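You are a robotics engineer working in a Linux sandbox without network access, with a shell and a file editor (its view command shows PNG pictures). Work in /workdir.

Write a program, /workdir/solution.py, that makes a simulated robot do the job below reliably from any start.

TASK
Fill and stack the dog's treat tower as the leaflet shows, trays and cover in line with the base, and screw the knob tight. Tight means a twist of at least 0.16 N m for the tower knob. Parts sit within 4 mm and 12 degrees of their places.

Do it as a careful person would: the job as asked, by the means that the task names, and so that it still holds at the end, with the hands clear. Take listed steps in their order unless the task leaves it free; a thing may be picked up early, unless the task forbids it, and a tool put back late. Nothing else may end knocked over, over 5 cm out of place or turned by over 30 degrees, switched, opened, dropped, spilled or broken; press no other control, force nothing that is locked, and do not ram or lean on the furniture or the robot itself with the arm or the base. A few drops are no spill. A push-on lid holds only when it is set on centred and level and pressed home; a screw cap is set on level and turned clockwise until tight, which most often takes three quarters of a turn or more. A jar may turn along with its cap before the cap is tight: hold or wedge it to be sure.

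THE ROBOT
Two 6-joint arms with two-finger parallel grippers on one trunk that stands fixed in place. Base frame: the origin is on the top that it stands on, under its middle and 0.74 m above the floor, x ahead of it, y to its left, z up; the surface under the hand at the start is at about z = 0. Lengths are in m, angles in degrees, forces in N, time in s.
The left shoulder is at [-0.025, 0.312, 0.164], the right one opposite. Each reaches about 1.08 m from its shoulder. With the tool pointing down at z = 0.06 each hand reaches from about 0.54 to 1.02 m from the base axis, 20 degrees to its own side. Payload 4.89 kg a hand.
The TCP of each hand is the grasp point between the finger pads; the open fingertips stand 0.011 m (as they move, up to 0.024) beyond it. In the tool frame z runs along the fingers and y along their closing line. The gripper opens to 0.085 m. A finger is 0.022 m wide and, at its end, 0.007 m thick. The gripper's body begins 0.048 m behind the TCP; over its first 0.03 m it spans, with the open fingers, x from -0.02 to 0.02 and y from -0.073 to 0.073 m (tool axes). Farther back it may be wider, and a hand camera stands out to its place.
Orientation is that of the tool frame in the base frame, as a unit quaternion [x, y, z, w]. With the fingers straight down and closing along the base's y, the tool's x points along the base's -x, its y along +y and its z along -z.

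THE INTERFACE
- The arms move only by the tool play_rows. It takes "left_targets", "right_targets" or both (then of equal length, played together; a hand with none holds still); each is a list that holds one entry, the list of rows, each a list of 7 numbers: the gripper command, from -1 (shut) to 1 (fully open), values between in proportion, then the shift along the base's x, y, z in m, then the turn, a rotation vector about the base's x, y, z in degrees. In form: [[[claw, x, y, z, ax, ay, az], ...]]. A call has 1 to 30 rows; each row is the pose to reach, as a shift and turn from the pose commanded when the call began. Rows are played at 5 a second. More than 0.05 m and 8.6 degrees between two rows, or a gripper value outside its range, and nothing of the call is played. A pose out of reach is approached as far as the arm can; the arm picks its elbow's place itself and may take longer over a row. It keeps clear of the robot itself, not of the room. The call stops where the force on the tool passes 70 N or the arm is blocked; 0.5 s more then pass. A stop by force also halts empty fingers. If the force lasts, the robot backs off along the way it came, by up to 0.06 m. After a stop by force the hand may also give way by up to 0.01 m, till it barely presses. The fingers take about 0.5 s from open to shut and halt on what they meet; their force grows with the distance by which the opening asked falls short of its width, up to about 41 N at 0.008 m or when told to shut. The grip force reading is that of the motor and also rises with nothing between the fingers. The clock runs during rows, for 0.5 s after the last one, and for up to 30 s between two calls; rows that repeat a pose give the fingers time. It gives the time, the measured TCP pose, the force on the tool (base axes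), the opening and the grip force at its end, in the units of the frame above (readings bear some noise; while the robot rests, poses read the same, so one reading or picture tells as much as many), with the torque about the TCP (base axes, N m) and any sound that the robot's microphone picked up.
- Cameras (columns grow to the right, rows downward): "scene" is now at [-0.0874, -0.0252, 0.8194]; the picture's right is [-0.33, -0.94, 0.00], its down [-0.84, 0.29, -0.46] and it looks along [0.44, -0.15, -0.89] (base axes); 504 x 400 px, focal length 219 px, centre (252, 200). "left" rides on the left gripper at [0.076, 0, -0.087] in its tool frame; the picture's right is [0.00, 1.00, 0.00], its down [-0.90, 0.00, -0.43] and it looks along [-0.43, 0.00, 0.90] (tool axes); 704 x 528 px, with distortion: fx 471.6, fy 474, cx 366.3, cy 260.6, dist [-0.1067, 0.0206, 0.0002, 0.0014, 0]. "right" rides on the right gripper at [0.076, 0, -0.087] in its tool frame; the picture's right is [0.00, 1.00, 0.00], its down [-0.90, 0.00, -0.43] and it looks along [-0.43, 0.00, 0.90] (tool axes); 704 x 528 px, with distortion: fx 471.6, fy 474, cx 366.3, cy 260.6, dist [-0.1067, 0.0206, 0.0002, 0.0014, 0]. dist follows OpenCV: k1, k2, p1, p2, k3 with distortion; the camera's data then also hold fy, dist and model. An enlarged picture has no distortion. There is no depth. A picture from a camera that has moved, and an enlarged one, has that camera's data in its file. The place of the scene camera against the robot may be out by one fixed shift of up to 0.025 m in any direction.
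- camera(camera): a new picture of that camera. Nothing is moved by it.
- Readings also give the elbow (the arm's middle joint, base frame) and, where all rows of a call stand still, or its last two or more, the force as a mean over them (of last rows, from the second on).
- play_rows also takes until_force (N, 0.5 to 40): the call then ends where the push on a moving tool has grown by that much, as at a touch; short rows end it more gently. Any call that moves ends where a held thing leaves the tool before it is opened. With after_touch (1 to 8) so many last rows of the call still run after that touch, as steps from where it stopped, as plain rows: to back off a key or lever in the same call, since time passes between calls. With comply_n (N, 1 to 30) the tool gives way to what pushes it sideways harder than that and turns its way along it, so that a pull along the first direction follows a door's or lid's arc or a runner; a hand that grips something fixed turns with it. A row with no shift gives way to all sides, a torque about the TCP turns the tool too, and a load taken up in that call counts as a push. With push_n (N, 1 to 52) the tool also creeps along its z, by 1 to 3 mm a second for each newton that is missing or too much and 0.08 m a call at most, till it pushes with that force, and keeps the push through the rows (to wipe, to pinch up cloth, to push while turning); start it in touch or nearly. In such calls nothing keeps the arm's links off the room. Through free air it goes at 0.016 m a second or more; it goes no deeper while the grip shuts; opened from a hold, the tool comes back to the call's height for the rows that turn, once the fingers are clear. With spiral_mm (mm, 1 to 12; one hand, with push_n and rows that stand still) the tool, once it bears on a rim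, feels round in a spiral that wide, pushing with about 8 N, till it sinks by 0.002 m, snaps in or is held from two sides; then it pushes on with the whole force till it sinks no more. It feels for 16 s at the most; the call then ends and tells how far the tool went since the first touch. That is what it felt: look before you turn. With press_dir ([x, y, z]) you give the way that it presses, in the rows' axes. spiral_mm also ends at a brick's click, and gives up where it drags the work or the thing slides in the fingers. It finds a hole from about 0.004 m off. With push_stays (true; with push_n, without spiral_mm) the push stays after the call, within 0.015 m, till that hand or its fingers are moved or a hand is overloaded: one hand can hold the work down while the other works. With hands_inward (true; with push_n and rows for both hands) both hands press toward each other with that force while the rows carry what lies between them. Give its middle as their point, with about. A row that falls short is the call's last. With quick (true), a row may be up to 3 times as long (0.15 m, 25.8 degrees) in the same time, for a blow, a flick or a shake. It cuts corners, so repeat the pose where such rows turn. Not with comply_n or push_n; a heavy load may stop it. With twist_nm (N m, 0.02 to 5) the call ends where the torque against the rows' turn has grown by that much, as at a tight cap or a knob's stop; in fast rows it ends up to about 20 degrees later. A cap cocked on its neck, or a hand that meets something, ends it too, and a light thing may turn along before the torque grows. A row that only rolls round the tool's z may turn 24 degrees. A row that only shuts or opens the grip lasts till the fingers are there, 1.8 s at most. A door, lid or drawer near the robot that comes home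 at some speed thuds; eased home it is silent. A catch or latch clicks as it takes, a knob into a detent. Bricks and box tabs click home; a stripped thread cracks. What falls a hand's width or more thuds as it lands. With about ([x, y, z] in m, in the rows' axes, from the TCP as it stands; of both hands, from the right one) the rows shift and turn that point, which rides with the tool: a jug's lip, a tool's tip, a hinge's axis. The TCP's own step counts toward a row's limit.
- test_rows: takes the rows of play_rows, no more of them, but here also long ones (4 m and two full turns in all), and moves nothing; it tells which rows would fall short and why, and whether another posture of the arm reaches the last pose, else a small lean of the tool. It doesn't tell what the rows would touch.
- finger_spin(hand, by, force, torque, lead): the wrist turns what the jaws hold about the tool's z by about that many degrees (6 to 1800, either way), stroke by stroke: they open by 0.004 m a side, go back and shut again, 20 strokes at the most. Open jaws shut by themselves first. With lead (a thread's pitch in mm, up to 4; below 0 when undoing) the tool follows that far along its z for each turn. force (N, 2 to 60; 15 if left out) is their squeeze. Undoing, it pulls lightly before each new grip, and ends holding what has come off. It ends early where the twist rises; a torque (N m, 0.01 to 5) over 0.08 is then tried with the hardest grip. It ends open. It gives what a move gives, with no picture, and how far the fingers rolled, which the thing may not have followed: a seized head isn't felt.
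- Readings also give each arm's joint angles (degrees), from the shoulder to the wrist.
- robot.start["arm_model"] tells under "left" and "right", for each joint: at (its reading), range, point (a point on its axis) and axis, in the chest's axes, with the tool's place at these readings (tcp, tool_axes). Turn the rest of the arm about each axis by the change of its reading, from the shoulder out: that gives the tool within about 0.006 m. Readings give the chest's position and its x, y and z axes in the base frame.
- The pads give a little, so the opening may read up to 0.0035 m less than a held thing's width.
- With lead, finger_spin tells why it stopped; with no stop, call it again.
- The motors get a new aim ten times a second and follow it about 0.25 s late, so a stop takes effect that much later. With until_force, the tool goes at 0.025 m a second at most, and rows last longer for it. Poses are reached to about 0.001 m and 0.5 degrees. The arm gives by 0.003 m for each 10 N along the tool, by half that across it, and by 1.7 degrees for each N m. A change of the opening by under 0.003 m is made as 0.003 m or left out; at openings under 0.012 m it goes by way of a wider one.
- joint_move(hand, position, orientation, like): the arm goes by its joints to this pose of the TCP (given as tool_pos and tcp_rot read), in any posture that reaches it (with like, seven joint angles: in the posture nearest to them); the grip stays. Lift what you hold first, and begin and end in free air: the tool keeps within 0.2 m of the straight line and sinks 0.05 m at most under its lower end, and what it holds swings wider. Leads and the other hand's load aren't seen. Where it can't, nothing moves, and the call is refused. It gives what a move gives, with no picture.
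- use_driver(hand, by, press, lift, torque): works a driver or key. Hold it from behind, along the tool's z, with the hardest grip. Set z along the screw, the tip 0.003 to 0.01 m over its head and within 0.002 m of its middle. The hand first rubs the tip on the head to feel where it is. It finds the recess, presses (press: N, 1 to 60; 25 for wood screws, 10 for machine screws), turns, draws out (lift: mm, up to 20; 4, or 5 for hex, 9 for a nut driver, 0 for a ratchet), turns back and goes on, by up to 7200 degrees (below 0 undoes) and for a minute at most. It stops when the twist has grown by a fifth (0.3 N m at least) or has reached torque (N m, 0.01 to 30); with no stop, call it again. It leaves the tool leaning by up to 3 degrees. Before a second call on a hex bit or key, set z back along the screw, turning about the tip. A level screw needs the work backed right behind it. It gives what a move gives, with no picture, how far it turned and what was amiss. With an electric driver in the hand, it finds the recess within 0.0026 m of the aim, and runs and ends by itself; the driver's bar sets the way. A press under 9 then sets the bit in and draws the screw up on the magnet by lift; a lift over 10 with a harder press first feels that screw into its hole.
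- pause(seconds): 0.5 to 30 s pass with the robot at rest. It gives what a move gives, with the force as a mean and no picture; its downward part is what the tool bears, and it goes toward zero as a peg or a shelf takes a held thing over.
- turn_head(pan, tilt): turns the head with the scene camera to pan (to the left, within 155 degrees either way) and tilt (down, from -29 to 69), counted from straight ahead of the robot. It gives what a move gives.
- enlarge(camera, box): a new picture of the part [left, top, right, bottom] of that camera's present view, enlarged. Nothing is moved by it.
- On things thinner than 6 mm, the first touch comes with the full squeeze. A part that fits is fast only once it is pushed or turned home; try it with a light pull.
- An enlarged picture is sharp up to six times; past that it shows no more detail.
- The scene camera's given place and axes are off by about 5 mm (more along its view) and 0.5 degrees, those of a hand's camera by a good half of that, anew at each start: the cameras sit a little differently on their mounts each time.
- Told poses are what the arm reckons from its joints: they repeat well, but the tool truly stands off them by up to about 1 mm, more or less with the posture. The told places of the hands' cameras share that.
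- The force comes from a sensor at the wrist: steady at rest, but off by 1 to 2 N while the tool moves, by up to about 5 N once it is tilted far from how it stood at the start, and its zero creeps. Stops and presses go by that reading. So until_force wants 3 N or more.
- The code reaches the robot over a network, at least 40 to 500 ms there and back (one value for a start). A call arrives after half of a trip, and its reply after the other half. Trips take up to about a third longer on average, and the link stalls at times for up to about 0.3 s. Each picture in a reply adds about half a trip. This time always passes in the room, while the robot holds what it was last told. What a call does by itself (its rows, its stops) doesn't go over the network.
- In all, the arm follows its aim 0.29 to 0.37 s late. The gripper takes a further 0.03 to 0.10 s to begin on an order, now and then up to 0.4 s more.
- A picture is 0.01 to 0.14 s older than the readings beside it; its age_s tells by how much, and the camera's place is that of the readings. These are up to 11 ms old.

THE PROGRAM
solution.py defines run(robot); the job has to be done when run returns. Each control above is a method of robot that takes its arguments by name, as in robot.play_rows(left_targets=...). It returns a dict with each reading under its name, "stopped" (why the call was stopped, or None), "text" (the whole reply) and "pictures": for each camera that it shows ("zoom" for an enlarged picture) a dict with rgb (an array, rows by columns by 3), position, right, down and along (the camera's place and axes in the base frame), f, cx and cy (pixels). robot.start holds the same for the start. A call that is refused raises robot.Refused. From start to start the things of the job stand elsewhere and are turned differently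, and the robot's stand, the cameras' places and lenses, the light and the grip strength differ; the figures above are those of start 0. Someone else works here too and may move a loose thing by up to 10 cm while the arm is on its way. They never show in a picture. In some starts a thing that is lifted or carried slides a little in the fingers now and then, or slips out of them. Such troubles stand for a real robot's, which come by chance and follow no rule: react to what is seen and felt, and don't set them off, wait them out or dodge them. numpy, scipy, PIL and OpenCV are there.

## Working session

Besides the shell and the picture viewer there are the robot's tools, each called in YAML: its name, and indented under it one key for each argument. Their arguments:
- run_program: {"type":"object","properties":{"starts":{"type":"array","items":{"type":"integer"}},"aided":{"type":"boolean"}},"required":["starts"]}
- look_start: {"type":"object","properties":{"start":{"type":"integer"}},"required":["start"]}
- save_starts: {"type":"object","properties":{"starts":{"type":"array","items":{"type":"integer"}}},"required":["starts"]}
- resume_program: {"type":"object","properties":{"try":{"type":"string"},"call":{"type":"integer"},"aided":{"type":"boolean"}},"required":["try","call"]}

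Start 0 reads:
time_s: 0.0
left_tool_pos: [0.4692, -0.0721, 0.2533]
left_tcp_rot: [0.0, 1.0, 0.0, 0.0]
left_contact_force: [0.0, 0.0, 0.0]
left_ft_torque: [0.0, 0.0, 0.0]
left_width: 0.0851
left_gripper_force: 0.1
left_joint angles: [38.2, 19.2, 0.0, 81.1, 100.3, 90.0, 38.2]
left_elbow: [0.1658, 0.3282, 0.565]
right_tool_pos: [0.4089, -0.5232, 0.3558]
right_tcp_rot: [0.0, 1.0, -0.002, 0.0]
right_contact_force: [0.0, 0.0, 0.0]
right_ft_torque: [0.0, 0.0, 0.0]
right_width: 0.0851
right_gripper_force: 0.1
right_joint angles: [-38.0, -21.0, 0.0, 105.6, 84.7, 90.1, -38.0]
right_elbow: [-0.056, -0.3208, 0.5609]
chest position: [-0.0001, -0.0, 0.1641]
chest axes: [[1.0, -0.0002, 0.0], [0.0002, 1.0, 0.0], [0.0, 0.0, 1.0]]
head pan, tilt: [-19.2, 62.5]
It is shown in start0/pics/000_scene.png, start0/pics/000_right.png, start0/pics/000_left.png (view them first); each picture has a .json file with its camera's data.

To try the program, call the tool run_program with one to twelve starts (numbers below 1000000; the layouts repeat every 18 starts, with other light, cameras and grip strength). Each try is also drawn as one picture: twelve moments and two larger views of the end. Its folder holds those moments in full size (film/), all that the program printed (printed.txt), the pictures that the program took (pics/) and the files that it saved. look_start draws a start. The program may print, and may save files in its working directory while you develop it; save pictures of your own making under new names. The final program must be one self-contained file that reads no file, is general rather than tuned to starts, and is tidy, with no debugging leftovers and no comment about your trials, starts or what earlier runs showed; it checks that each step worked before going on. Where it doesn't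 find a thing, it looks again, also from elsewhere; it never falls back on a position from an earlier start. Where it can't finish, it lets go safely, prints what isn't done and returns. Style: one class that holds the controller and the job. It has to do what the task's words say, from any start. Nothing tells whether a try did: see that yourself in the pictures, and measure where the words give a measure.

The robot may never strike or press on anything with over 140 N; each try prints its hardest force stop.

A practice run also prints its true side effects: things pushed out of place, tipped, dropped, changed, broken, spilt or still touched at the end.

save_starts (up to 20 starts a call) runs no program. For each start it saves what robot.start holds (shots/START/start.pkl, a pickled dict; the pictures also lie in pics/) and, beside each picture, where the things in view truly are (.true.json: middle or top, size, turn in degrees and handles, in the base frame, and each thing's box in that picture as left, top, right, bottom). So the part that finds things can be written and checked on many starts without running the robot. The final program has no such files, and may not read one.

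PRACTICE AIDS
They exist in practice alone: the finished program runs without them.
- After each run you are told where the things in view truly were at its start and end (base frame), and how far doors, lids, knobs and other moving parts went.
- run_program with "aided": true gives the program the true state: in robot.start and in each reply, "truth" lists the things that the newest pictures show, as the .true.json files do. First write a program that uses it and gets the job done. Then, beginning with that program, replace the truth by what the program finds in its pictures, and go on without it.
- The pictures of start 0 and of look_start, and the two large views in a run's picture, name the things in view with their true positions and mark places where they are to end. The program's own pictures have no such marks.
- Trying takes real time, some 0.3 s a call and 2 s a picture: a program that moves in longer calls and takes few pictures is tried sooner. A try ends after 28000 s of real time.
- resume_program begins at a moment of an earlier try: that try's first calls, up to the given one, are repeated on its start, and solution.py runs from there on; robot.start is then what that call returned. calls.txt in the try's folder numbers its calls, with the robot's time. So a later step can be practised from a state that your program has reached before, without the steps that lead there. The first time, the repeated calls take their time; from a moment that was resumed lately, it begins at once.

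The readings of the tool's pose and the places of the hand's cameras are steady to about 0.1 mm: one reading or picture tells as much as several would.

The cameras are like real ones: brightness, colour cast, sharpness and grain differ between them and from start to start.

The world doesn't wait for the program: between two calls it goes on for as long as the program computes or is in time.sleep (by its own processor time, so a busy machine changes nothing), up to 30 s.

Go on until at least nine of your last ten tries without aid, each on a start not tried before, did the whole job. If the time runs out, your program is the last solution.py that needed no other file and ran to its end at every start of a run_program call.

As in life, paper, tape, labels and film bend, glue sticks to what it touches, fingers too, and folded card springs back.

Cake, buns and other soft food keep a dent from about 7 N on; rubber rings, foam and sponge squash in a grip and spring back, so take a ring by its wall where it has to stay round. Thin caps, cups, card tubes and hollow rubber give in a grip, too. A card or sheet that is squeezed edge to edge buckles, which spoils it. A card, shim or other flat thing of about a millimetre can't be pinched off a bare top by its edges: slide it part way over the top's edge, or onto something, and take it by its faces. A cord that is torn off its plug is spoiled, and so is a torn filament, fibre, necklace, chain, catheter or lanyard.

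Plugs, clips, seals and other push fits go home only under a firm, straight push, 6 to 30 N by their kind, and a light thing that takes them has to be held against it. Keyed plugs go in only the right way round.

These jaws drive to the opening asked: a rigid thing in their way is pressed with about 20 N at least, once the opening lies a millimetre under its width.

```bash
cd /workdir; ls -laR . | head -50; cat start0/pics/*.json; python3 -V; nproc; free -g
```

```text
.:
total 16
drwxr-xr-x  4 agent agent 4096 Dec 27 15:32 .
drwxr-xr-x 22 root  root  4096 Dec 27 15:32 ..
drwxr-xr-x  2 agent agent 4096 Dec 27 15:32 pics
drwxr-xr-x  3 agent agent 4096 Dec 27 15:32 start0

./pics:
total 8
drwxr-xr-x 2 agent agent 4096 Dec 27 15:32 .
drwxr-xr-x 4 agent agent 4096 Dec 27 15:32 ..

./start0:
total 12
drwxr-xr-x 3 agent agent 4096 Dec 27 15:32 .
drwxr-xr-x 4 agent agent 4096 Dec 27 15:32 ..
drwxr-xr-x 2 agent agent 4096 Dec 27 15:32 pics

./start0/pics:
total 1268
drwxr-xr-x 2 agent agent   4096 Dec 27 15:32 .
drwxr-xr-x 3 agent agent   4096 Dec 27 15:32 ..
-rw-r--r-- 1 agent agent    269 Jan  1  1970 000_left.json
-rw-r--r-- 1 agent agent 478154 Jan  1  1970 000_left.png
-rw-r--r-- 1 agent agent    274 Jan  1  1970 000_right.json
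-rw-r--r-- 1 agent agent 462787 Jan  1  1970 000_right.png
-rw-r--r-- 1 agent agent    201 Jan  1  1970 000_scene.json
-rw-r--r-- 1 agent agent 332436 Jan  1  1970 000_scene.png
{"position": [0.3932, -0.0725, 0.34], "right": [0.0009, 1.0, 0.0004], "down": [0.9023, -0.001, 0.4313], "along": [0.4313, -0.0, -0.9023], "f": 471.6, "cx": 366.3, "cy": 260.6, "fy": 474.0, "dist": [-0.1067, 0.0206, 0.0002, 0.0014, 0], "model": "radial", "age_s": 0.037}{"position": [0.3326, -0.5221, 0.4431], "right": [0.0004, 1.0, -0.0034], "down": [0.9021, 0.001, 0.4315], "along": [0.4315, -0.0032, -0.9021], "f": 471.6, "cx": 366.3, "cy": 260.6, "fy": 474.0, "dist": [-0.1067, 0.0206, 0.0002, 0.0014, 0], "model": "radial", "age_s": 0.025}{"position": [-0.0874, -0.0252, 0.8194], "right": [-0.3288, -0.9444, 0.0], "down": [-0.8379, 0.2917, -0.4614], "along": [0.4357, -0.1517, -0.8872], "f": 218.9, "cx": 252.0, "cy": 200.0, "age_s": 0.046}Python 3.13.15
2
               total        used        free      shared  buff/cache   available
Mem:               3           0           3           0           0           3
Swap:              0           0           0
```

View /workdir/start0/pics/000_scene.png

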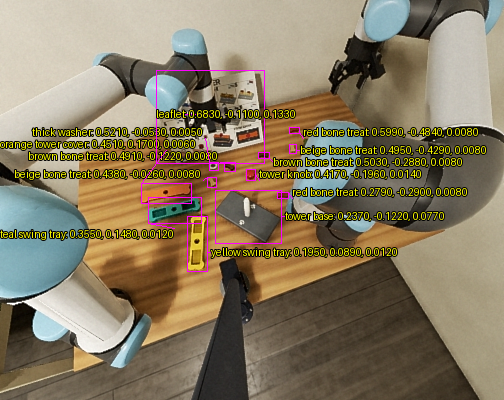

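View /workdir/start0/pics/000_right.png

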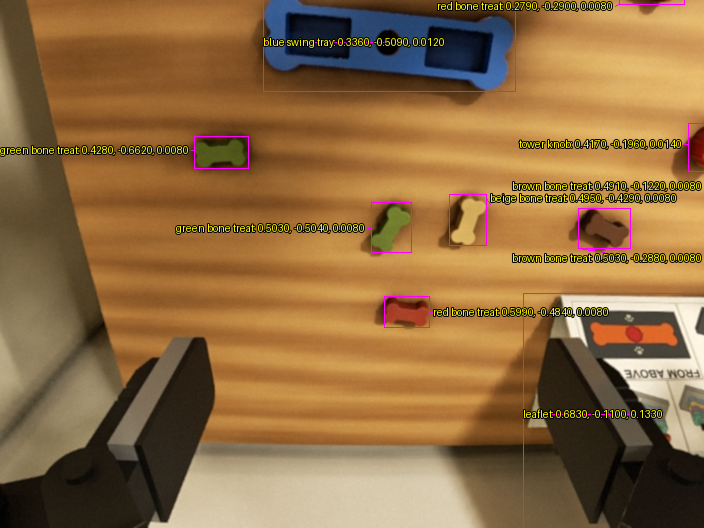

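View /workdir/start0/pics/000_left.png

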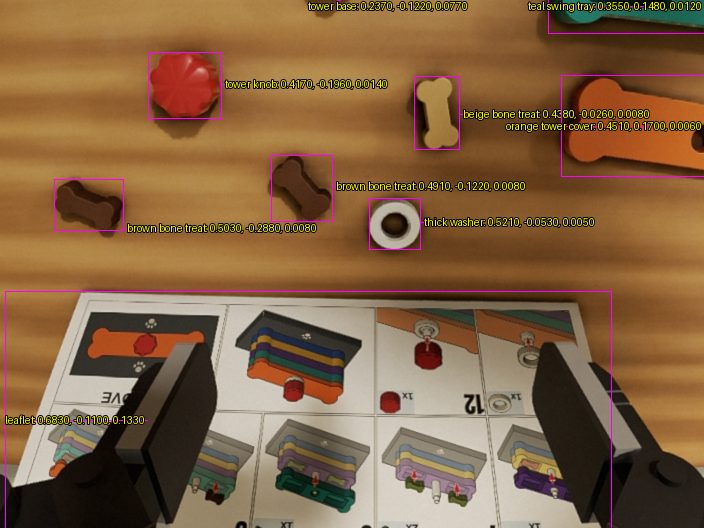

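save_starts:
  starts: [0,1,2,3,4,5,6,7,8,9,10,11,12,13,14,15,16,17]

```text
shots/0: start.pkl, pics/000_scene.true.json, pics/000_right.true.json, pics/000_left.true.json
shots/1: start.pkl, pics/000_scene.true.json, pics/000_right.true.json, pics/000_left.true.json
shots/2: start.pkl, pics/000_scene.true.json, pics/000_right.true.json, pics/000_left.true.json
shots/3: start.pkl, pics/000_scene.true.json, pics/000_right.true.json, pics/000_left.true.json
shots/4: start.pkl, pics/000_scene.true.json, pics/000_right.true.json, pics/000_left.true.json
shots/5: start.pkl, pics/000_scene.true.json, pics/000_right.true.json, pics/000_left.true.json
shots/6: start.pkl, pics/000_scene.true.json, pics/000_right.true.json, pics/000_left.true.json
shots/7: start.pkl, pics/000_scene.true.json, pics/000_right.true.json, pics/000_left.true.json
shots/8: start.pkl, pics/000_scene.true.json, pics/000_right.true.json, pics/000_left.true.json
shots/9: start.pkl, pics/000_scene.true.json, pics/000_right.true.json, pics/000_left.true.json
shots/10: start.pkl, pics/000_scene.true.json, pics/000_right.true.json, pics/000_left.true.json
shots/11: start.pkl, pics/000_scene.true.json, pics/000_right.true.json, pics/000_left.true.json
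shots/12: start.pkl, pics/000_scene.true.json, pics/000_right.true.json, pics/000_left.true.json
shots/13: start.pkl, pics/000_scene.true.json, pics/000_right.true.json, pics/000_left.true.json
shots/14: start.pkl, pics/000_scene.true.json, pics/000_right.true.json, pics/000_left.true.json
shots/15: start.pkl, pics/000_scene.true.json, pics/000_right.true.json, pics/000_left.true.json
shots/16: start.pkl, pics/000_scene.true.json, pics/000_right.true.json, pics/000_left.true.json
shots/17: start.pkl, pics/000_scene.true.json, pics/000_right.true.json, pics/000_left.true.json
```

look_start:
  start: 1

```text
time_s: 0.0
left_tool_pos: [0.5547, 0.0835, 0.3081]
left_tcp_rot: [0.0, 1.0, 0.0, 0.0]
left_contact_force: [0.0, 0.0, 0.0]
left_ft_torque: [0.0, 0.0, 0.0]
left_width: 0.0851
left_gripper_force: 0.1
left_joint angles: [21.3, 12.5, 0.0, 81.7, 94.2, 90.0, 21.3]
left_elbow: [0.1429, 0.38, 0.5791]
right_tool_pos: [0.5011, -0.4834, 0.2498]
right_tcp_rot: [0.0, 1.0, 0.0, 0.0]
right_contact_force: [0.0, 0.0, 0.0]
right_ft_torque: [0.0, 0.0, 0.0]
right_width: 0.0851
right_gripper_force: 0.0
right_joint angles: [-25.7, -7.5, 0.0, 111.3, 103.8, 90.0, -25.7]
right_elbow: [0.013, -0.3902, 0.5851]
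chest position: [-0.0, -0.0001, 0.164]
chest axes: [[1.0, 0.0, 0.0], [0.0, 1.0, 0.0], [0.0, 0.0, 1.0]]
head pan, tilt: [-7.1, 64.1]
pictures: runs/002_start1/pics/000_scene.png, runs/002_start1/pics/000_right.png, runs/002_start1/pics/000_left.png
```

```bash
cd /workdir; ls shots/0 shots/0/pics; cat shots/0/pics/000_scene.true.json; echo; python3 -c "
import pickle
d=pickle.load(open('shots/0/start.pkl','rb'))
for k,v in d.items():
    if k=='pictures':
        for c,p in v.items(): print(c,{a:(b.shape if a=='rgb' else b) for a,b in p.items()})
    else: print(k,repr(v))
"; pip list 2>/dev/null
```

```text
shots/0:
pics
start.pkl

shots/0/pics:
000_left.json
000_left.png
000_left.true.json
000_right.json
000_right.png
000_right.true.json
000_scene.json
000_scene.png
000_scene.true.json
{"time_s": 0.0, "things": [{"name": "tower base", "centre": [0.237, -0.122, 0.077], "size": [0.24, 0.12, 0.153], "yaw": 38.0, "tilt": 0, "foot_top_z": [0.0, 0.153], "box": [215, 190, 281, 243]}, {"name": "blue swing tray", "centre": [0.336, -0.509, 0.012], "size": [0.204, 0.058, 0.023], "yaw": -95.0, "tilt": 0, "foot_top_z": [0.0, 0.023]}, {"name": "beige bone treat", "centre": [0.495, -0.429, 0.008], "size": [0.046, 0.024, 0.016], "yaw": 167.0, "tilt": 0, "foot_top_z": [0.0, 0.016], "box": [289, 144, 296, 153]}, {"name": "beige bone treat", "centre": [0.438, -0.026, 0.008], "size": [0.046, 0.024, 0.016], "yaw": -168.0, "tilt": 0, "foot_top_z": [0.0, 0.016], "box": [207, 177, 216, 187]}, {"name": "yellow swing tray", "centre": [0.195, 0.089, 0.012], "size": [0.204, 0.058, 0.023], "yaw": 164.0, "tilt": 0, "foot_top_z": [0.0, 0.023], "box": [187, 216, 207, 271]}, {"name": "red bone treat", "centre": [0.279, -0.29, 0.008], "size": [0.046, 0.024, 0.016], "yaw": -108.0, "tilt": 0, "foot_top_z":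 [0.0, 0.016], "box": [277, 192, 288, 198]}, {"name": "red bone treat", "centre": [0.599, -0.484, 0.008], "size": [0.046, 0.024, 0.016], "yaw": -99.0, "tilt": 0, "foot_top_z": [0.0, 0.016], "box": [289, 127, 299, 133]}, {"name": "green bone treat", "centre": [0.503, -0.504, 0.008], "size": [0.046, 0.024, 0.016], "yaw": -29.0, "tilt": 0, "foot_top_z": [0.0, 0.016]}, {"name": "green bone treat", "centre": [0.428, -0.662, 0.008], "size": [0.046, 0.024, 0.016], "yaw": 93.0, "tilt": 0, "foot_top_z": [0.0, 0.016]}, {"name": "teal swing tray", "centre": [0.355, 0.148, 0.012], "size": [0.204, 0.058, 0.023], "yaw": -93.0, "tilt": 0, "foot_top_z": [0.0, 0.023], "box": [148, 197, 201, 223]}, {"name": "brown bone treat", "centre": [0.491, -0.122, 0.008], "size": [0.046, 0.024, 0.016], "yaw": -142.0, "tilt": 0, "foot_top_z": [0.0, 0.016], "box": [224, 162, 235, 171]}, {"name": "brown bone treat", "centre": [0.503, -0.288, 0.008], "size": [0.046, 0.024, 0.016], "yaw": 66.0, "tilt": 0, "foot_top_z": [0.0, 0.016], "box": [258, 152, 269, 158]}, {"name": "orange tower cover", "centre": [0.451, 0.17, 0.006], "size": [0.204, 0.058, 0.012], "yaw": -96.0, "tilt": 0, "foot_top_z": [0.0, 0.012], "box": [141, 183, 191, 203]}, {"name": "thick washer", "centre": [0.521, -0.053, 0.005], "size": [0.038, 0.038, 0.01], "yaw": -7.0, "tilt": 0, "foot_top_z": [0.0, 0.01], "box": [209, 162, 218, 170]}, {"name": "tower knob", "centre": [0.417, -0.196, 0.014], "size": [0.042, 0.042, 0.028], "yaw": -111.0, "tilt": 0, "foot_top_z": [0.0, 0.028], "box": [246, 169, 255, 180]}, {"name": "leaflet", "centre": [0.683, -0.11, 0.133], "size": [0.42, 0.193, 0.265], "yaw": -91.0, "tilt": 0, "foot_top_z": [0.0, 0.265], "box": [156, 70, 264, 163]}]}
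stopped None
text 'time_s: 0.0\nleft_tool_pos: [0.4692, -0.0721, 0.2533]\nleft_tcp_rot: [0.0, 1.0, 0.0, 0.0]\nleft_contact_force: [0.0, 0.0, 0.0]\nleft_ft_torque: [0.0, 0.0, 0.0]\nleft_width: 0.0851\nleft_gripper_force: 0.1\nleft_joint angles: [38.2, 19.2, 0.0, 81.1, 100.3, 90.0, 38.2]\nleft_elbow: [0.1658, 0.3282, 0.565]\nright_tool_pos: [0.4089, -0.5232, 0.3558]\nright_tcp_rot: [0.0, 1.0, -0.002, 0.0]\nright_contact_force: [0.0, 0.0, 0.0]\nright_ft_torque: [0.0, 0.0, 0.0]\nright_width: 0.0851\nright_gripper_force: 0.1\nright_joint angles: [-38.0, -21.0, 0.0, 105.6, 84.7, 90.1, -38.0]\nright_elbow: [-0.056, -0.3208, 0.5609]\nchest position: [-0.0001, -0.0, 0.1641]\nchest axes: [[1.0, -0.0002, 0.0], [0.0002, 1.0, 0.0], [0.0, 0.0, 1.0]]\nhead pan, tilt: [-19.2, 62.5]'
time_s 0.0
left_tool_pos [0.4692, -0.0721, 0.2533]
left_tcp_rot [0.0, 1.0, 0.0, 0.0]
left_contact_force [0.0, 0.0, 0.0]
left_ft_torque [0.0, 0.0, 0.0]
left_width 0.0851
left_gripper_force 0.1
left_joint angles [38.2, 19.2, 0.0, 81.1, 100.3, 90.0, 38.2]
left_elbow [0.1658, 0.3282, 0.565]
right_tool_pos [0.4089, -0.5232, 0.3558]
right_tcp_rot [0.0, 1.0, -0.002, 0.0]
right_contact_force [0.0, 0.0, 0.0]
right_ft_torque [0.0, 0.0, 0.0]
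right_width 0.0851
right_gripper_force 0.1
right_joint angles [-38.0, -21.0, 0.0, 105.6, 84.7, 90.1, -38.0]
right_elbow [-0.056, -0.3208, 0.5609]
chest position [-0.0001, -0.0, 0.1641]
chest axes [[1.0, -0.0002, 0.0], [0.0002, 1.0, 0.0], [0.0, 0.0, 1.0]]
head pan, tilt [-19.2, 62.5]
scene {'position': array([-0.0874, -0.0252,  0.8194]), 'right': array([-0.3288, -0.9444,  0.    ]), 'down': array([-0.8379,  0.2917, -0.4614]), 'along': array([ 0.4357, -0.1517, -0.8872]), 'f': 218.9, 'cx': 252.0, 'cy': 200.0, 'age_s': 0.046, 'rgb': (400, 504, 3)}
right {'position': array([ 0.3326, -0.5221,  0.4431]), 'right': array([ 4.0e-04,  1.0e+00, -3.4e-03]), 'down': array([0.9021, 0.001 , 0.4315]), 'along': array([ 0.4315, -0.0032, -0.9021]), 'f': 471.6, 'cx': 366.3, 'cy': 260.6, 'fy': 474.0, 'dist': array([-0.1067,  0.0206,  0.0002,  0.0014,  0.    ]), 'model': 'radial', 'age_s': 0.025, 'rgb': (528, 704, 3)}
left {'position': array([ 0.3932, -0.0725,  0.34  ]), 'right': array([9.e-04, 1.e+00, 4.e-04]), 'down': array([ 0.9023, -0.001 ,  0.4313]), 'along': array([ 0.4313, -0.    , -0.9023]), 'f': 471.6, 'cx': 366.3, 'cy': 260.6, 'fy': 474.0, 'dist': array([-0.1067,  0.0206,  0.0002,  0.0014,  0.    ]), 'model': 'radial', 'age_s': 0.037, 'rgb': (528, 704, 3)}
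arm_model {'left': {'at': [38.17, 19.23, 0.0, 81.08, 100.31, 90.01, 38.15], 'range': [[-170.0, 170.0], [-95.0, 112.0], [0.0, 0.0], [2.0, 164.0], [-66.0, 273.0], [-170.0, 170.0], [-175.0, 175.0]], 'point': [[0.06, 0.42, 0.0], [-0.0253, 0.3115, 0.0], [-0.0253, 0.3115, 0.0], [0.1657, 0.328, 0.4013], [0.4689, 0.0896, 0.3312], [0.3904, -0.0102, 0.3312], [0.469, -0.072, 0.2312]], 'axis': [[0.0, 0.0, -1.0], [0.618, 0.7861, 0.0], [0.0, 0.0, 0.0], [0.618, 0.7861, 0.0], [-0.618, -0.7861, 0.0], [0.7861, -0.618, -0.0001], [-0.0001, -0.0002, 1.0]], 'slides': [False, False, False, False, False, False, False], 'tcp': [0.469, -0.072, 0.0891], 'tool_axes': [[-1.0, 0.0003, -0.0001], [0.0003, 1.0, 0.0002], [0.0001, 0.0002, -1.0]]}, 'right': {'at': [-37.98, -20.99, 0.0, 105.6, 84.75, 90.14, -38.0], 'range': [[-170.0, 170.0], [-95.0, 112.0], [0.0, 0.0], [2.0, 164.0], [-66.0, 273.0], [-170.0, 170.0], [-175.0, 175.0]], 'point': [[0.06, -0.42, 0.0], [0.1449, -0.3112, 0.0], [0.1449, -0.3112, 0.0], [-0.0557, -0.3208, 0.3968], [0.2519, -0.561, 0.4336], [0.3301, -0.4609, 0.4336], [0.4089, -0.5228, 0.3339]], 'axis': [[0.0, 0.0, 1.0], [0.6154, 0.7882, 0.0], [0.0, 0.0, 0.0], [0.6154, 0.7882, 0.0], [-0.6154, -0.7882, 0.0], [-0.7882, 0.6154, -0.0024], [0.0004, -0.0034, -1.0]], 'slides': [False, False, False, False, False, False, False], 'tcp': [0.409, -0.5232, 0.1918], 'tool_axes': [[-1.0, -0.0003, -0.0004], [-0.0003, 1.0, -0.0034], [0.0004, -0.0034, -1.0]]}}
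```

View /workdir/runs/002_start1/pics/000_scene.png

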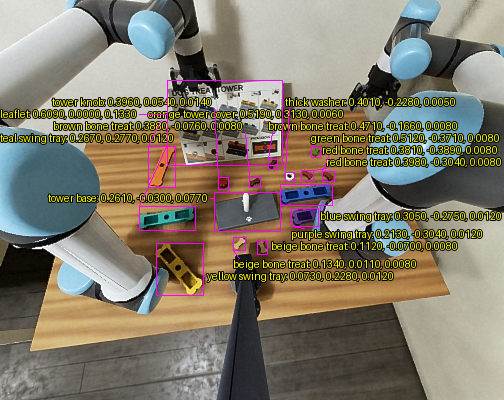

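```bash
cd /workdir; cat > list_truth.py <<'E'
import json,pickle,sys
for s in range(18):
    d=pickle.load(open(f'shots/{s}/start.pkl','rb'))
    T={}
    for c in ['scene','left','right']:
        for t in json.load(open(f'shots/{s}/pics/000_{c}.true.json'))['things']:
            T[(t['name'],tuple(t['centre']))]=t
    print('== start',s,'L',d['left_tool_pos'],'R',d['right_tool_pos'],'head',d['head pan, tilt'],'cam',d['pictures']['scene']['position'], d['chest position'])
    for k,t in T.items():
        print('   %-20s %s %s yaw %s tilt %s'%(t['name'],t['centre'],t['size'],t['yaw'],t['tilt']), {a:b for a,b in t.items() if a not in('name','centre','size','yaw','tilt','foot_top_z','box')} or '')
E
python3 list_truth.py | head -150
python3 -c "
from PIL import Image
for j in range(2):
    M=Image.new('RGB',(504*3,400*3))
    for i in range(9):
        M.paste(Image.open(f'shots/{j*9+i}/pics/000_scene.png'),(504*(i%3),400*(i//3)))
    M.save(f'pics/m{j}.png')
"
```

```text
== start 0 L [0.4692, -0.0721, 0.2533] R [0.4089, -0.5232, 0.3558] head [-19.2, 62.5] cam [-0.0874 -0.0252  0.8194] [-0.0001, -0.0, 0.1641]
   tower base           [0.237, -0.122, 0.077] [0.24, 0.12, 0.153] yaw 38.0 tilt 0 
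   blue swing tray      [0.336, -0.509, 0.012] [0.204, 0.058, 0.023] yaw -95.0 tilt 0 
   beige bone treat     [0.495, -0.429, 0.008] [0.046, 0.024, 0.016] yaw 167.0 tilt 0 
   beige bone treat     [0.438, -0.026, 0.008] [0.046, 0.024, 0.016] yaw -168.0 tilt 0 
   yellow swing tray    [0.195, 0.089, 0.012] [0.204, 0.058, 0.023] yaw 164.0 tilt 0 
   red bone treat       [0.279, -0.29, 0.008] [0.046, 0.024, 0.016] yaw -108.0 tilt 0 
   red bone treat       [0.599, -0.484, 0.008] [0.046, 0.024, 0.016] yaw -99.0 tilt 0 
   green bone treat     [0.503, -0.504, 0.008] [0.046, 0.024, 0.016] yaw -29.0 tilt 0 
   green bone treat     [0.428, -0.662, 0.008] [0.046, 0.024, 0.016] yaw 93.0 tilt 0 
   teal swing tray      [0.355, 0.148, 0.012] [0.204, 0.058, 0.023] yaw -93.0 tilt 0 
   brown bone treat     [0.491, -0.122, 0.008] [0.046, 0.024, 0.016] yaw -142.0 tilt 0 
   brown bone treat     [0.503, -0.288, 0.008] [0.046, 0.024, 0.016] yaw 66.0 tilt 0 
   orange tower cover   [0.451, 0.17, 0.006] [0.204, 0.058, 0.012] yaw -96.0 tilt 0 
   thick washer         [0.521, -0.053, 0.005] [0.038, 0.038, 0.01] yaw -7.0 tilt 0 
   tower knob           [0.417, -0.196, 0.014] [0.042, 0.042, 0.028] yaw -111.0 tilt 0 
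   leaflet              [0.683, -0.11, 0.133] [0.42, 0.193, 0.265] yaw -91.0 tilt 0 
== start 1 L [0.5547, 0.0835, 0.3081] R [0.5011, -0.4834, 0.2498] head [-7.1, 64.1] cam [-0.0862 -0.0092  0.8173] [-0.0, -0.0001, 0.164]
   tower base           [0.261, -0.03, 0.077] [0.24, 0.12, 0.153] yaw -85.0 tilt 0 
   blue swing tray      [0.305, -0.275, 0.012] [0.204, 0.058, 0.023] yaw -88.0 tilt 0 
   beige bone treat     [0.112, -0.07, 0.008] [0.046, 0.024, 0.016] yaw -165.0 tilt 0 
   beige bone treat     [0.134, 0.011, 0.008] [0.046, 0.024, 0.016] yaw -51.0 tilt 0 
   yellow swing tray    [0.073, 0.228, 0.012] [0.204, 0.058, 0.023] yaw -141.0 tilt 0 
   red bone treat       [0.398, -0.304, 0.008] [0.046, 0.024, 0.016] yaw -138.0 tilt 0 
   red bone treat       [0.381, -0.389, 0.008] [0.046, 0.024, 0.016] yaw 35.0 tilt 0 
   purple swing tray    [0.213, -0.304, 0.012] [0.204, 0.058, 0.023] yaw -86.0 tilt 0 
   green bone treat     [0.512, -0.371, 0.008] [0.046, 0.024, 0.016] yaw 139.0 tilt 0 
   teal swing tray      [0.267, 0.277, 0.012] [0.204, 0.058, 0.023] yaw -86.0 tilt 0 
   brown bone treat     [0.471, -0.166, 0.008] [0.046, 0.024, 0.016] yaw 141.0 tilt 0 
   brown bone treat     [0.388, -0.076, 0.008] [0.046, 0.024, 0.016] yaw 114.0 tilt 0 
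   orange tower cover   [0.519, 0.313, 0.006] [0.204, 0.058, 0.012] yaw -16.0 tilt 0 
   thick washer         [0.401, -0.228, 0.005] [0.038, 0.038, 0.01] yaw -162.0 tilt 0 
   tower knob           [0.396, 0.054, 0.014] [0.042, 0.042, 0.028] yaw -170.0 tilt 0 
   leaflet              [0.609, 0.0, 0.133] [0.42, 0.193, 0.265] yaw -90.0 tilt 0 
== start 2 L [0.5583, 0.0555, 0.2711] R [0.5231, -0.497, 0.3561] head [-6.4, 63.6] cam [-0.0853 -0.0084  0.818 ] [0.0001, -0.0001, 0.164]
   tower base           [0.322, -0.061, 0.077] [0.24, 0.12, 0.153] yaw -92.0 tilt 0 
   blue swing tray      [0.349, -0.324, 0.012] [0.204, 0.058, 0.023] yaw -84.0 tilt 0 
   beige bone treat     [0.667, -0.289, 0.008] [0.046, 0.024, 0.016] yaw 164.0 tilt 0 
   beige bone treat     [0.48, -0.081, 0.008] [0.046, 0.024, 0.016] yaw 25.0 tilt 0 
   yellow swing tray    [0.102, 0.201, 0.012] [0.204, 0.058, 0.023] yaw -107.0 tilt 0 
   red bone treat       [0.082, -0.184, 0.008] [0.046, 0.024, 0.016] yaw 104.0 tilt 0 
   red bone treat       [0.536, -0.239, 0.008] [0.046, 0.024, 0.016] yaw 10.0 tilt 0 
   purple swing tray    [0.261, -0.344, 0.012] [0.204, 0.058, 0.023] yaw -92.0 tilt 0 
   green bone treat     [0.155, -0.188, 0.008] [0.046, 0.024, 0.016] yaw 141.0 tilt 0 
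   green bone treat     [0.442, -0.235, 0.008] [0.046, 0.024, 0.016] yaw -115.0 tilt 0 
   teal swing tray      [0.317, 0.233, 0.012] [0.204, 0.058, 0.023] yaw -107.0 tilt 0 
   brown bone treat     [0.473, -0.168, 0.008] [0.046, 0.024, 0.016] yaw -109.0 tilt 0 
   brown bone treat     [0.396, -0.534, 0.008] [0.046, 0.024, 0.016] yaw 62.0 tilt 0 
   orange tower cover   [0.436, 0.222, 0.006] [0.204, 0.058, 0.012] yaw -97.0 tilt 0 
   thick washer         [0.18, 0.014, 0.005] [0.038, 0.038, 0.01] yaw 122.0 tilt 0 
   tower knob           [0.488, 0.022, 0.014] [0.042, 0.042, 0.028] yaw -149.0 tilt 0 
== start 3 L [0.4672, -0.0854, 0.2788] R [0.4058, -0.4482, 0.3507] head [-12.0, 64.4] cam [-0.0878 -0.0154  0.817 ] [-0.0001, 0.0001, 0.1639]
   tower base           [0.184, -0.122, 0.077] [0.24, 0.12, 0.153] yaw 171.0 tilt 0 
   blue swing tray      [0.342, -0.469, 0.012] [0.204, 0.058, 0.023] yaw -94.0 tilt 0 
   beige bone treat     [0.364, -0.301, 0.008] [0.046, 0.024, 0.016] yaw -14.0 tilt 0 
   yellow swing tray    [0.143, 0.091, 0.012] [0.204, 0.058, 0.023] yaw -87.0 tilt 0 
   red bone treat       [0.462, -0.13, 0.008] [0.046, 0.024, 0.016] yaw -5.0 tilt 0 
   red bone treat       [0.508, -0.455, 0.008] [0.046, 0.024, 0.016] yaw 87.0 tilt 0 
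   green bone treat     [0.448, -0.325, 0.008] [0.046, 0.024, 0.016] yaw -179.0 tilt 0 
   green bone treat     [0.365, -0.18, 0.008] [0.046, 0.024, 0.016] yaw 89.0 tilt 0 
   teal swing tray      [0.331, 0.118, 0.012] [0.204, 0.058, 0.023] yaw -96.0 tilt 0 
   brown bone treat     [0.416, -0.475, 0.008] [0.046, 0.024, 0.016] yaw -115.0 tilt 0 
   brown bone treat     [0.509, -0.571, 0.008] [0.046, 0.024, 0.016] yaw 86.0 tilt 0 
   orange tower cover   [0.471, 0.144, 0.006] [0.204, 0.058, 0.012] yaw -97.0 tilt 0 
   thick washer         [0.425, -0.018, 0.005] [0.038, 0.038, 0.01] yaw 43.0 tilt 0 
   tower knob           [0.388, -0.097, 0.014] [0.042, 0.042, 0.028] yaw 116.0 tilt 0 
   leaflet              [0.647, -0.027, 0.133] [0.42, 0.193, 0.265] yaw -88.0 tilt 0 
== start 4 L [0.5566, 0.071, 0.2938] R [0.5029, -0.415, 0.2929] head [-0.7, 64.0] cam [-8.560e-02 -8.000e-04  8.174e-01] [-0.0, -0.0, 0.1641]
   tower base           [0.34, 0.05, 0.077] [0.24, 0.12, 0.153] yaw -98.0 tilt 0 
   blue swing tray      [0.396, -0.229, 0.012] [0.204, 0.058, 0.023] yaw -69.0 tilt 0 
   beige bone treat     [0.517, 0.014, 0.008] [0.046, 0.024, 0.016] yaw -61.0 tilt 0 
   beige bone treat     [0.275, 0.231, 0.008] [0.046, 0.024, 0.016] yaw 179.0 tilt 0 
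   yellow swing tray    [0.098, 0.174, 0.012] [0.204, 0.058, 0.023] yaw 78.0 tilt 0 
   red bone treat       [0.507, -0.068, 0.008] [0.046, 0.024, 0.016] yaw -38.0 tilt 0 
   red bone treat       [0.59, -0.244, 0.008] [0.046, 0.024, 0.016] yaw 21.0 tilt 0 
   purple swing tray    [0.229, -0.228, 0.012] [0.204, 0.058, 0.023] yaw -116.0 tilt 0 
   green bone treat     [0.579, -0.124, 0.008] [0.046, 0.024, 0.016] yaw 175.0 tilt 0 
   green bone treat     [0.483, -0.387, 0.008] [0.046, 0.024, 0.016] yaw 136.0 tilt 0 
   teal swing tray      [0.252, 0.368, 0.012] [0.204, 0.058, 0.023] yaw -89.0 tilt 0 
   brown bone treat     [0.624, -0.183, 0.008] [0.046, 0.024, 0.016] yaw 16.0 tilt 0 
   brown bone treat     [0.409, -0.401, 0.008] [0.046, 0.024, 0.016] yaw 27.0 tilt 0 
   orange tower cover   [0.473, 0.295, 0.006] [0.204, 0.058, 0.012] yaw -128.0 tilt 0 
   thick washer         [0.223, 0.143, 0.005] [0.038, 0.038, 0.01] yaw -75.0 tilt 0 
   tower knob           [0.188, -0.03, 0.014] [0.042, 0.042, 0.028] yaw 44.0 tilt 0 
== start 5 L [0.5115, 0.2302, 0.3408] R [0.6899, -0.3799, 0.2652] head [10.2, 66.4] cam [-0.0907  0.0125  0.8143] [0.0, -0.0, 0.1639]
   tower base           [0.258, 0.083, 0.077] [0.24, 0.12, 0.153] yaw -91.0 tilt 0 
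   blue swing tray      [0.309, -0.239, 0.012] [0.204, 0.058, 0.023] yaw -95.0 tilt 0 
   beige bone treat     [0.577, -0.191, 0.008] [0.046, 0.024, 0.016] yaw 97.0 tilt 0 
   beige bone treat     [0.456, -0.2, 0.008] [0.046, 0.024, 0.016] yaw 44.0 tilt 0 
   yellow swing tray    [0.029, 0.23, 0.012] [0.204, 0.058, 0.023] yaw -22.0 tilt 0 
   red bone treat       [0.529, -0.298, 0.008] [0.046, 0.024, 0.016] yaw -84.0 tilt 0 
   red bone treat       [0.435, -0.273, 0.008] [0.046, 0.024, 0.016] yaw 4.0 tilt 0 
   purple swing tray    [0.216, -0.164, 0.012] [0.204, 0.058, 0.023] yaw -90.0 tilt 0 
   green bone treat     [0.049, -0.103, 0.008] [0.046, 0.024, 0.016] yaw -164.0 tilt 0 
   green bone treat     [0.144, -0.049, 0.008] [0.046, 0.024, 0.016] yaw 99.0 tilt 0 
   teal swing tray      [0.3, 0.424, 0.012] [0.204, 0.058, 0.023] yaw -99.0 tilt 0 
   brown bone treat     [0.425, -0.338, 0.008] [0.046, 0.024, 0.016] yaw 51.0 tilt 0 
   brown bone treat     [0.418, 0.127, 0.008] [0.046, 0.024, 0.016] yaw -58.0 tilt 0 
   orange tower cover   [0.507, 0.437, 0.006] [0.204, 0.058, 0.012] yaw 148.0 tilt 0 
   thick washer         [0.327, 0.267, 0.005] [0.038, 0.038, 0.01] yaw 69.0 tilt 0 
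   tower knob           [0.139, 0.085, 0.014] [0.042, 0.042, 0.028] yaw -101.0 tilt 0 
== start 6 L [0.3842, -0.058, 0.3216] R [0.4168, -0.6034, 0.3079] head [-8.6, 62.5] cam [-0.084  -0.0115  0.8194] [-0.0, 0.0001, 0.1641]
   tower base           [0.209, 0.004, 0.077] [0.24, 0.12, 0.153] yaw 11.0 tilt 0 
   blue swing tray      [0.434, -0.263, 0.012] [0.204, 0.058, 0.023] yaw -69.0 tilt 0 
   beige bone treat     [0.454, -0.466, 0.008] [0.046, 0.024, 0.016] yaw 163.0 tilt 0 
   beige bone treat     [0.12, -0.249, 0.008] [0.046, 0.024, 0.016] yaw 96.0 tilt 0 
   yellow swing tray    [0.179, 0.265, 0.012] [0.204, 0.058, 0.023] yaw -92.0 tilt 0 
   red bone treat       [0.171, -0.134, 0.008] [0.046, 0.024, 0.016] yaw 141.0 tilt 0 
   red bone treat       [0.293, -0.487, 0.008] [0.046, 0.024, 0.016] yaw -128.0 tilt 0 
   purple swing tray    [0.295, -0.289, 0.012] [0.204, 0.058, 0.023] yaw -99.0 tilt 0 
   green bone treat     [0.644, -0.369, 0.008] [0.046, 0.024, 0.016] yaw -3.0 tilt 0 
   green bone treat     [0.175, -0.231, 0.008] [0.046, 0.024, 0.016] yaw -85.0 tilt 0 
   teal swing tray      [0.358, 0.22, 0.012] [0.204, 0.058, 0.023] yaw -73.0 tilt 0 
   brown bone treat     [0.465, -0.08, 0.008] [0.046, 0.024, 0.016] yaw -35.0 tilt 0 
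   brown bone treat     [0.272, -0.135, 0.008] [0.046, 0.024, 0.016] yaw -89.0 tilt 0 
   orange tower cover   [0.568, 0.198, 0.006] [0.204, 0.058, 0.012] yaw 17.0 tilt 0 
   thick washer         [0.387, 0.027, 0.005] [0.038, 0.038, 0.01] yaw 103.0 tilt 0 
   tower knob           [0.451, 0.023, 0.014] [0.042, 0.042, 0.028] yaw -76.0 tilt 0 
== start 7 L [0.5604, 0.2708, 0.3401] R [0.5784, -0.2732, 0.2661] head [3.6, 58.7] cam [-0.0773  0.0053  0.8246] [0.0, -0.0, 0.1638]
   tower base           [0.333, 0.122, 0.077] [0.24, 0.12, 0.153] yaw -92.0 tilt 0 
   blue swing tray      [0.371, -0.152, 0.012] [0.204, 0.058, 0.023] yaw -82.0 tilt 0 
   beige bone treat     [0.222, 0.065, 0.008] [0.046, 0.024, 0.016] yaw -90.0 tilt 0 
   beige bone treat     [0.161, -0.039, 0.008] [0.046, 0.024, 0.016] yaw -121.0 tilt 0 
   yellow swing tray    [0.183, 0.301, 0.012] [0.204, 0.058, 0.023] yaw 68.0 tilt 0 
   red bone treat       [0.286, -0.222, 0.008] [0.046, 0.024, 0.016] yaw -121.0 tilt 0 
   red bone treat       [0.572, -0.09, 0.008] [0.046, 0.024, 0.016] yaw 85.0 tilt 0 
   purple swing tray    [0.486, -0.308, 0.012] [0.204, 0.058, 0.023] yaw -3.0 tilt 0 
   green bone treat     [0.459, -0.166, 0.008] [0.046, 0.024, 0.016] yaw 21.0 tilt 0 
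   green bone treat     [0.468, -0.225, 0.008] [0.046, 0.024, 0.016] yaw -140.0 tilt 0 
   teal swing tray      [0.339, 0.38, 0.012] [0.204, 0.058, 0.023] yaw -85.0 tilt 0 
   brown bone treat     [0.266, -0.108, 0.008] [0.046, 0.024, 0.016] yaw 24.0 tilt 0 
   brown bone treat     [0.492, 0.056, 0.008] [0.046, 0.024, 0.016] yaw -36.0 tilt 0 
   orange tower cover   [0.566, 0.47, 0.006] [0.204, 0.058, 0.012] yaw -172.0 tilt 0 
   thick washer         [0.465, 0.242, 0.005] [0.038, 0.038, 0.01] yaw -180.0 tilt 0 
   tower knob           [0.522, 0.135, 0.014] [0.042, 0.042, 0.028] yaw -68.0 tilt 0 
== start 8 L [0.4746, -0.0183, 0.2927] R [0.3713, -0.5334, 0.2633] head [-17.1, 64.6] cam [-0.0898 -0.0216  0.8166] [-0.0, -0.0001, 0.164]
   tower base           [0.312, -0.121, 0.077] [0.24, 0.12, 0.153] yaw -85.0 tilt 0 
   blue swing tray      [0.341, -0.432, 0.012] [0.204, 0.058, 0.023] yaw -77.0 tilt 0 
   beige bone treat     [0.456, -0.489, 0.008] [0.046, 0.024, 0.016] yaw -178.0 tilt 0 
   beige bone treat     [0.49, -0.07, 0.008] [0.046, 0.024, 0.016] yaw 94.0 tilt 0 
   yellow swing tray    [0.104, 0.164, 0.012] [0.204, 0.058, 0.023] yaw -72.0 tilt 0 
   red bone treat       [0.559, -0.634, 0.008] [0.046, 0.024, 0.016] yaw 45.0 tilt 0 
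   red bone treat       [0.347, -0.287, 0.008] [0.046, 0.024, 0.016] yaw -168.0 tilt 0 
   green bone treat     [0.606, -0.507, 0.008] [0.046, 0.024, 0.016] yaw -180.0 tilt 0 
   green bone treat     [0.464, -0.427, 0.008] [0.046, 0.024, 0.016] yaw -175.0 tilt 0 
   teal swing tray      [0.279, 0.13, 0.012] [0.204, 0.058, 0.023] yaw -79.0 tilt 0 
   brown bone treat     [0.455, -0.546, 0.008] [0.046, 0.024, 0.016] yaw -41.0 tilt 0 
   orange tower cover   [0.453, 0.253, 0.006] [0.204, 0.058, 0.012] yaw -145.0 tilt 0 
   thick washer         [0.431, -0.076, 0.005] [0.038, 0.038, 0.01] yaw 173.0 tilt 0 
   tower knob           [0.453, -0.142, 0.014] [0.042, 0.042, 0.028] yaw -69.0 tilt 0 Traceback (most recent call last):
  File "/workdir/list_truth.py", line 10, in <module>
    print('   %-20s %s %s yaw %s tilt %s'%(t['name'],t['centre'],t['size'],t['yaw'],t['tilt']), {a:b for a,b in t.items() if a not in('name','centre','size','yaw','tilt','foot_top_z','box')} or '')
    ~~~~~^^^^^^^^^^^^^^^^^^^^^^^^^^^^^^^^^^^^^^^^^^^^^^^^^^^^^^^^^^^^^^^^^^^^^^^^^^^^^^^^^^^^^^^^^^^^^^^^^^^^^^^^^^^^^^^^^^^^^^^^^^^^^^^^^^^^^^^^^^^^^^^^^^^^^^^^^^^^^^^^^^^^^^^^^^^^^^^^^^^^^^^^^^^^
BrokenPipeError: [Errno 32] Broken pipe
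```

View /workdir/pics/m0.png

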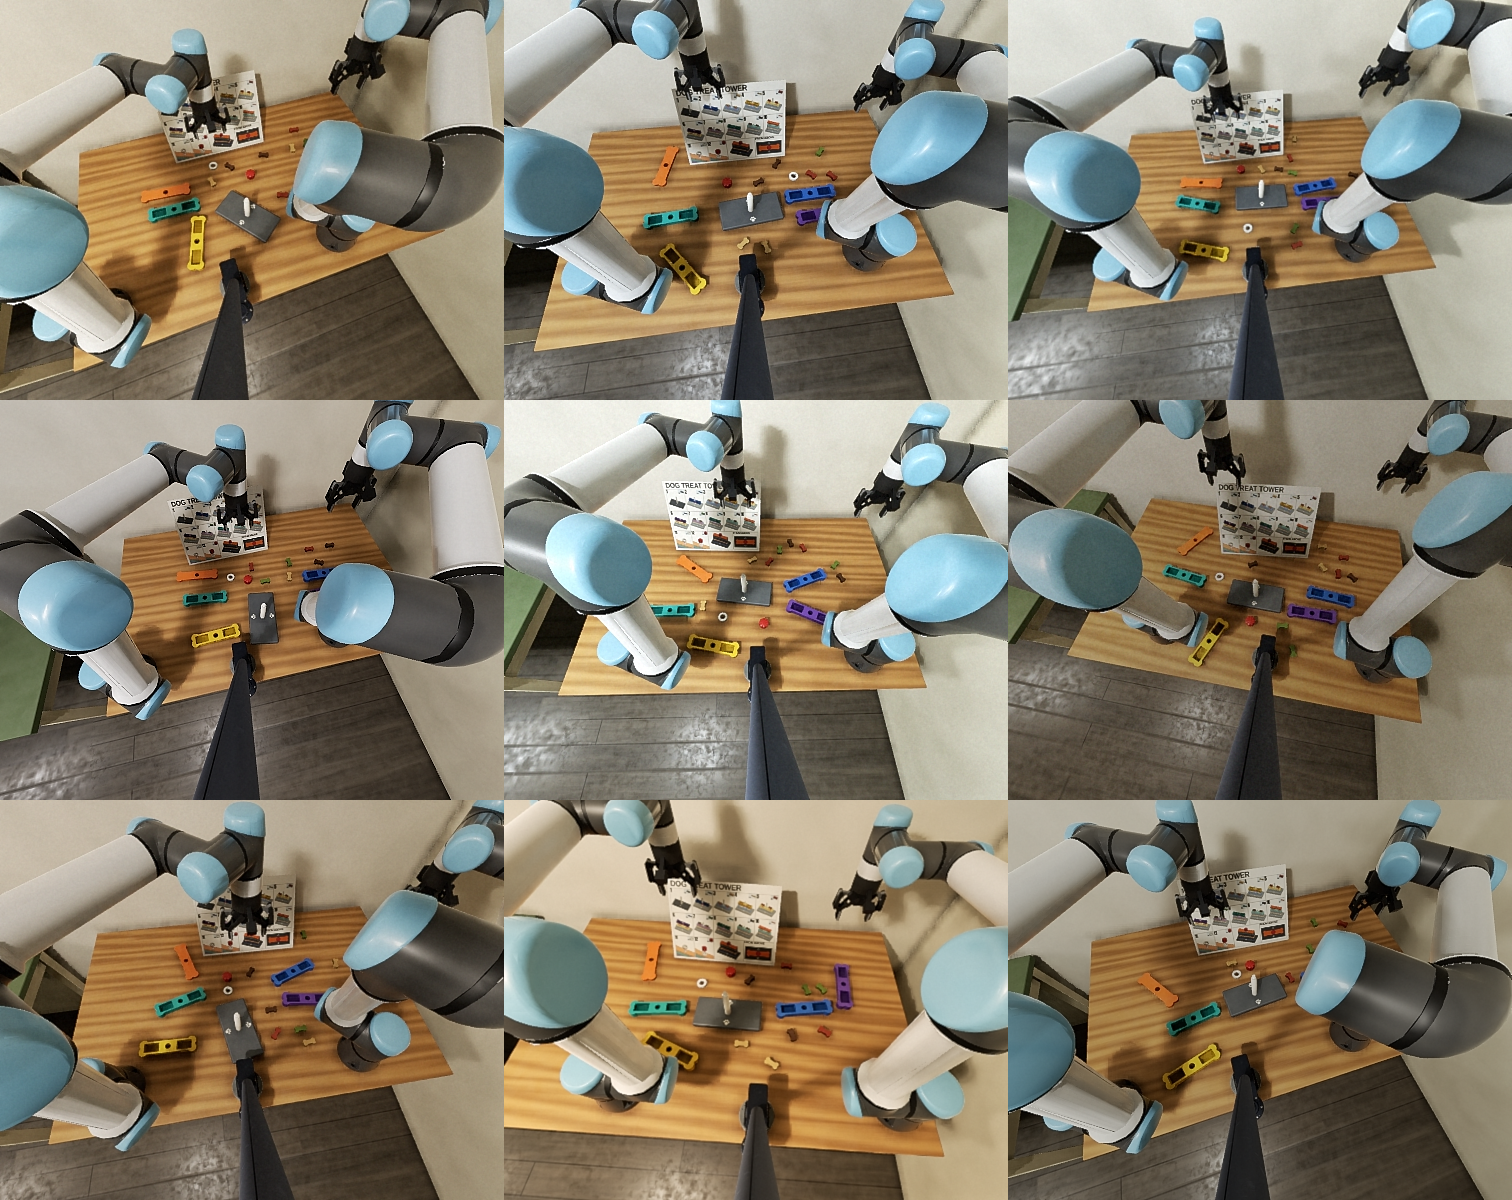

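View /workdir/pics/m1.png

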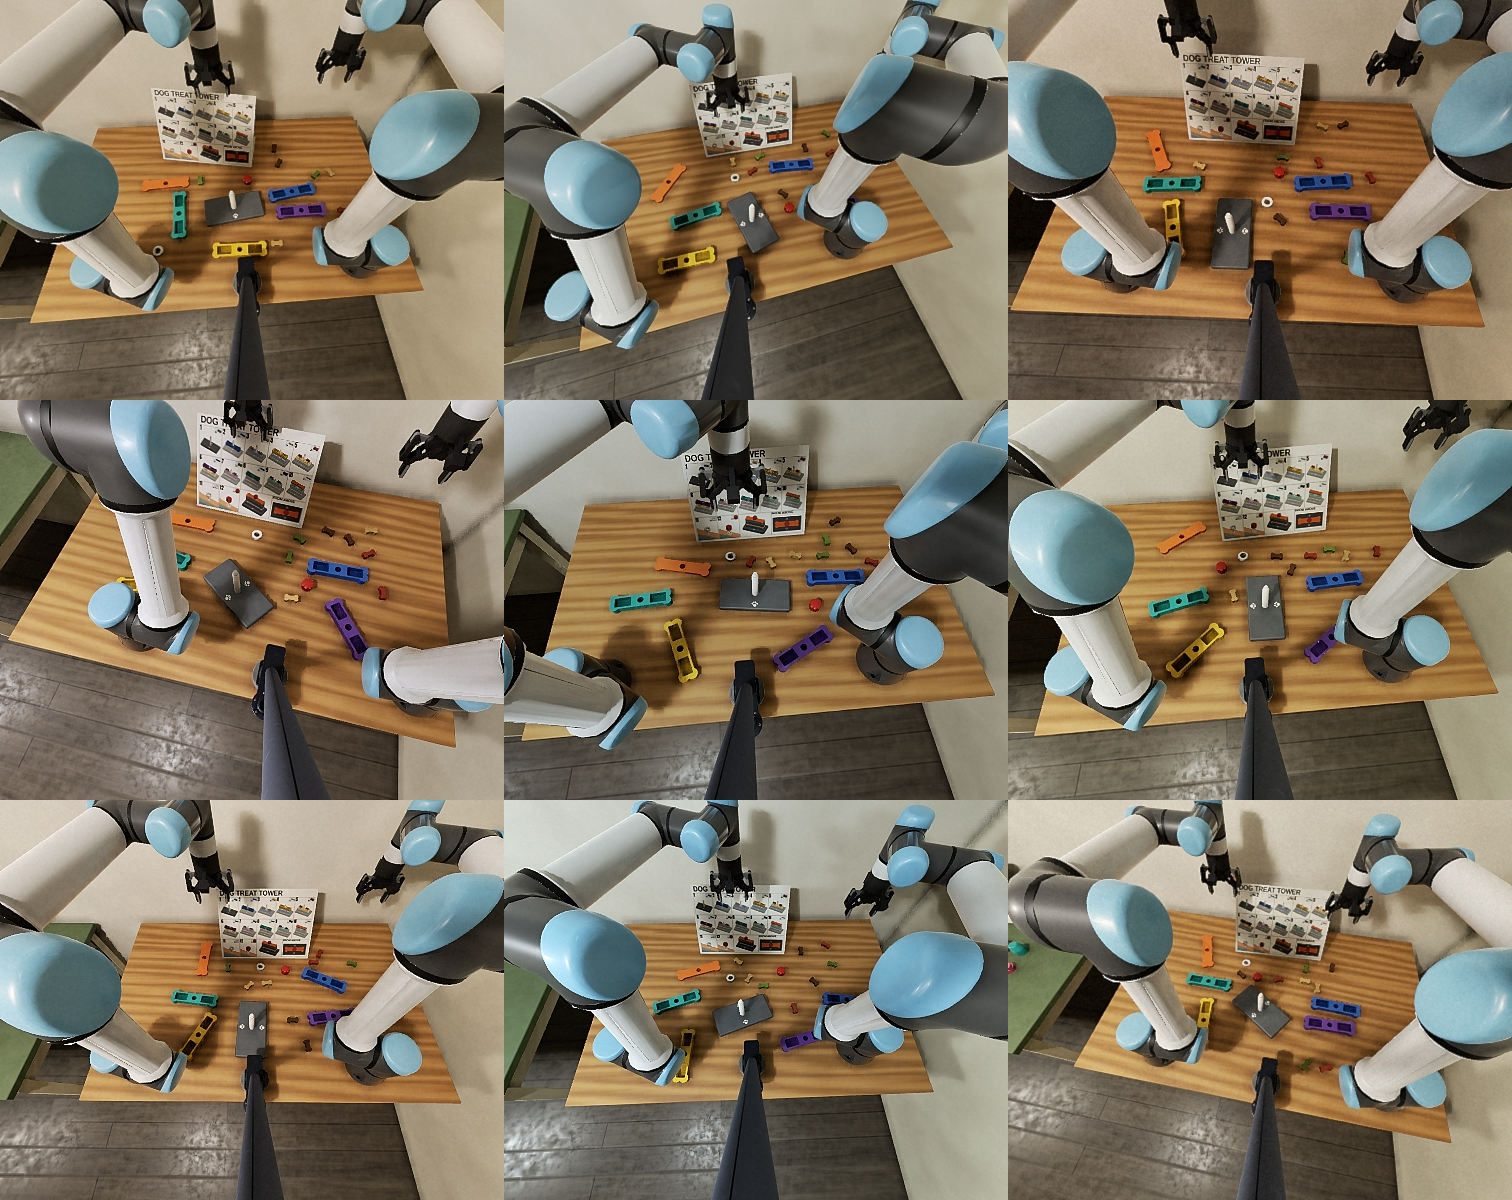

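```bash
cd /workdir; cat > solution.py <<'E'
import numpy as np, pickle
from PIL import Image
def run(robot):
    s=robot.start
    print([ (t['name'],t.get('box')) for t in s['truth']] if isinstance(s['truth'],list) else s['truth'])
    rows=[[1,0,0.04*(i+1),0.01*(i+1),0,0,0] for i in range(8)]
    r=robot.play_rows(left_targets=[rows])
    print(r['text']); print(r.keys(), r['pictures'].keys())
    r=robot.camera(camera='scene')
    print(r['text']); print(r.keys(), r['pictures'].keys())
    tr=r['truth']
    print(tr)
    th=tr['things'] if isinstance(tr,dict) else tr
    for t in th:
        if t['name']=='leaflet': b=t['box']
    r=robot.enlarge(camera='scene',box=b)
    print(r['text']); print({k:(v.shape if k=='rgb' else v) for k,v in r['pictures']['zoom'].items()})
    l,t,rr,bb=b
    for i in range(2):
        for j in range(2):
            r=robot.enlarge(camera='scene',box=[int(l+(rr-l)*j/2)-3,int(t+(bb-t)*i/2)-3,int(l+(rr-l)*(j+1)/2)+3,int(t+(bb-t)*(i+1)/2)+3])
E
```

```text
(no output)
```

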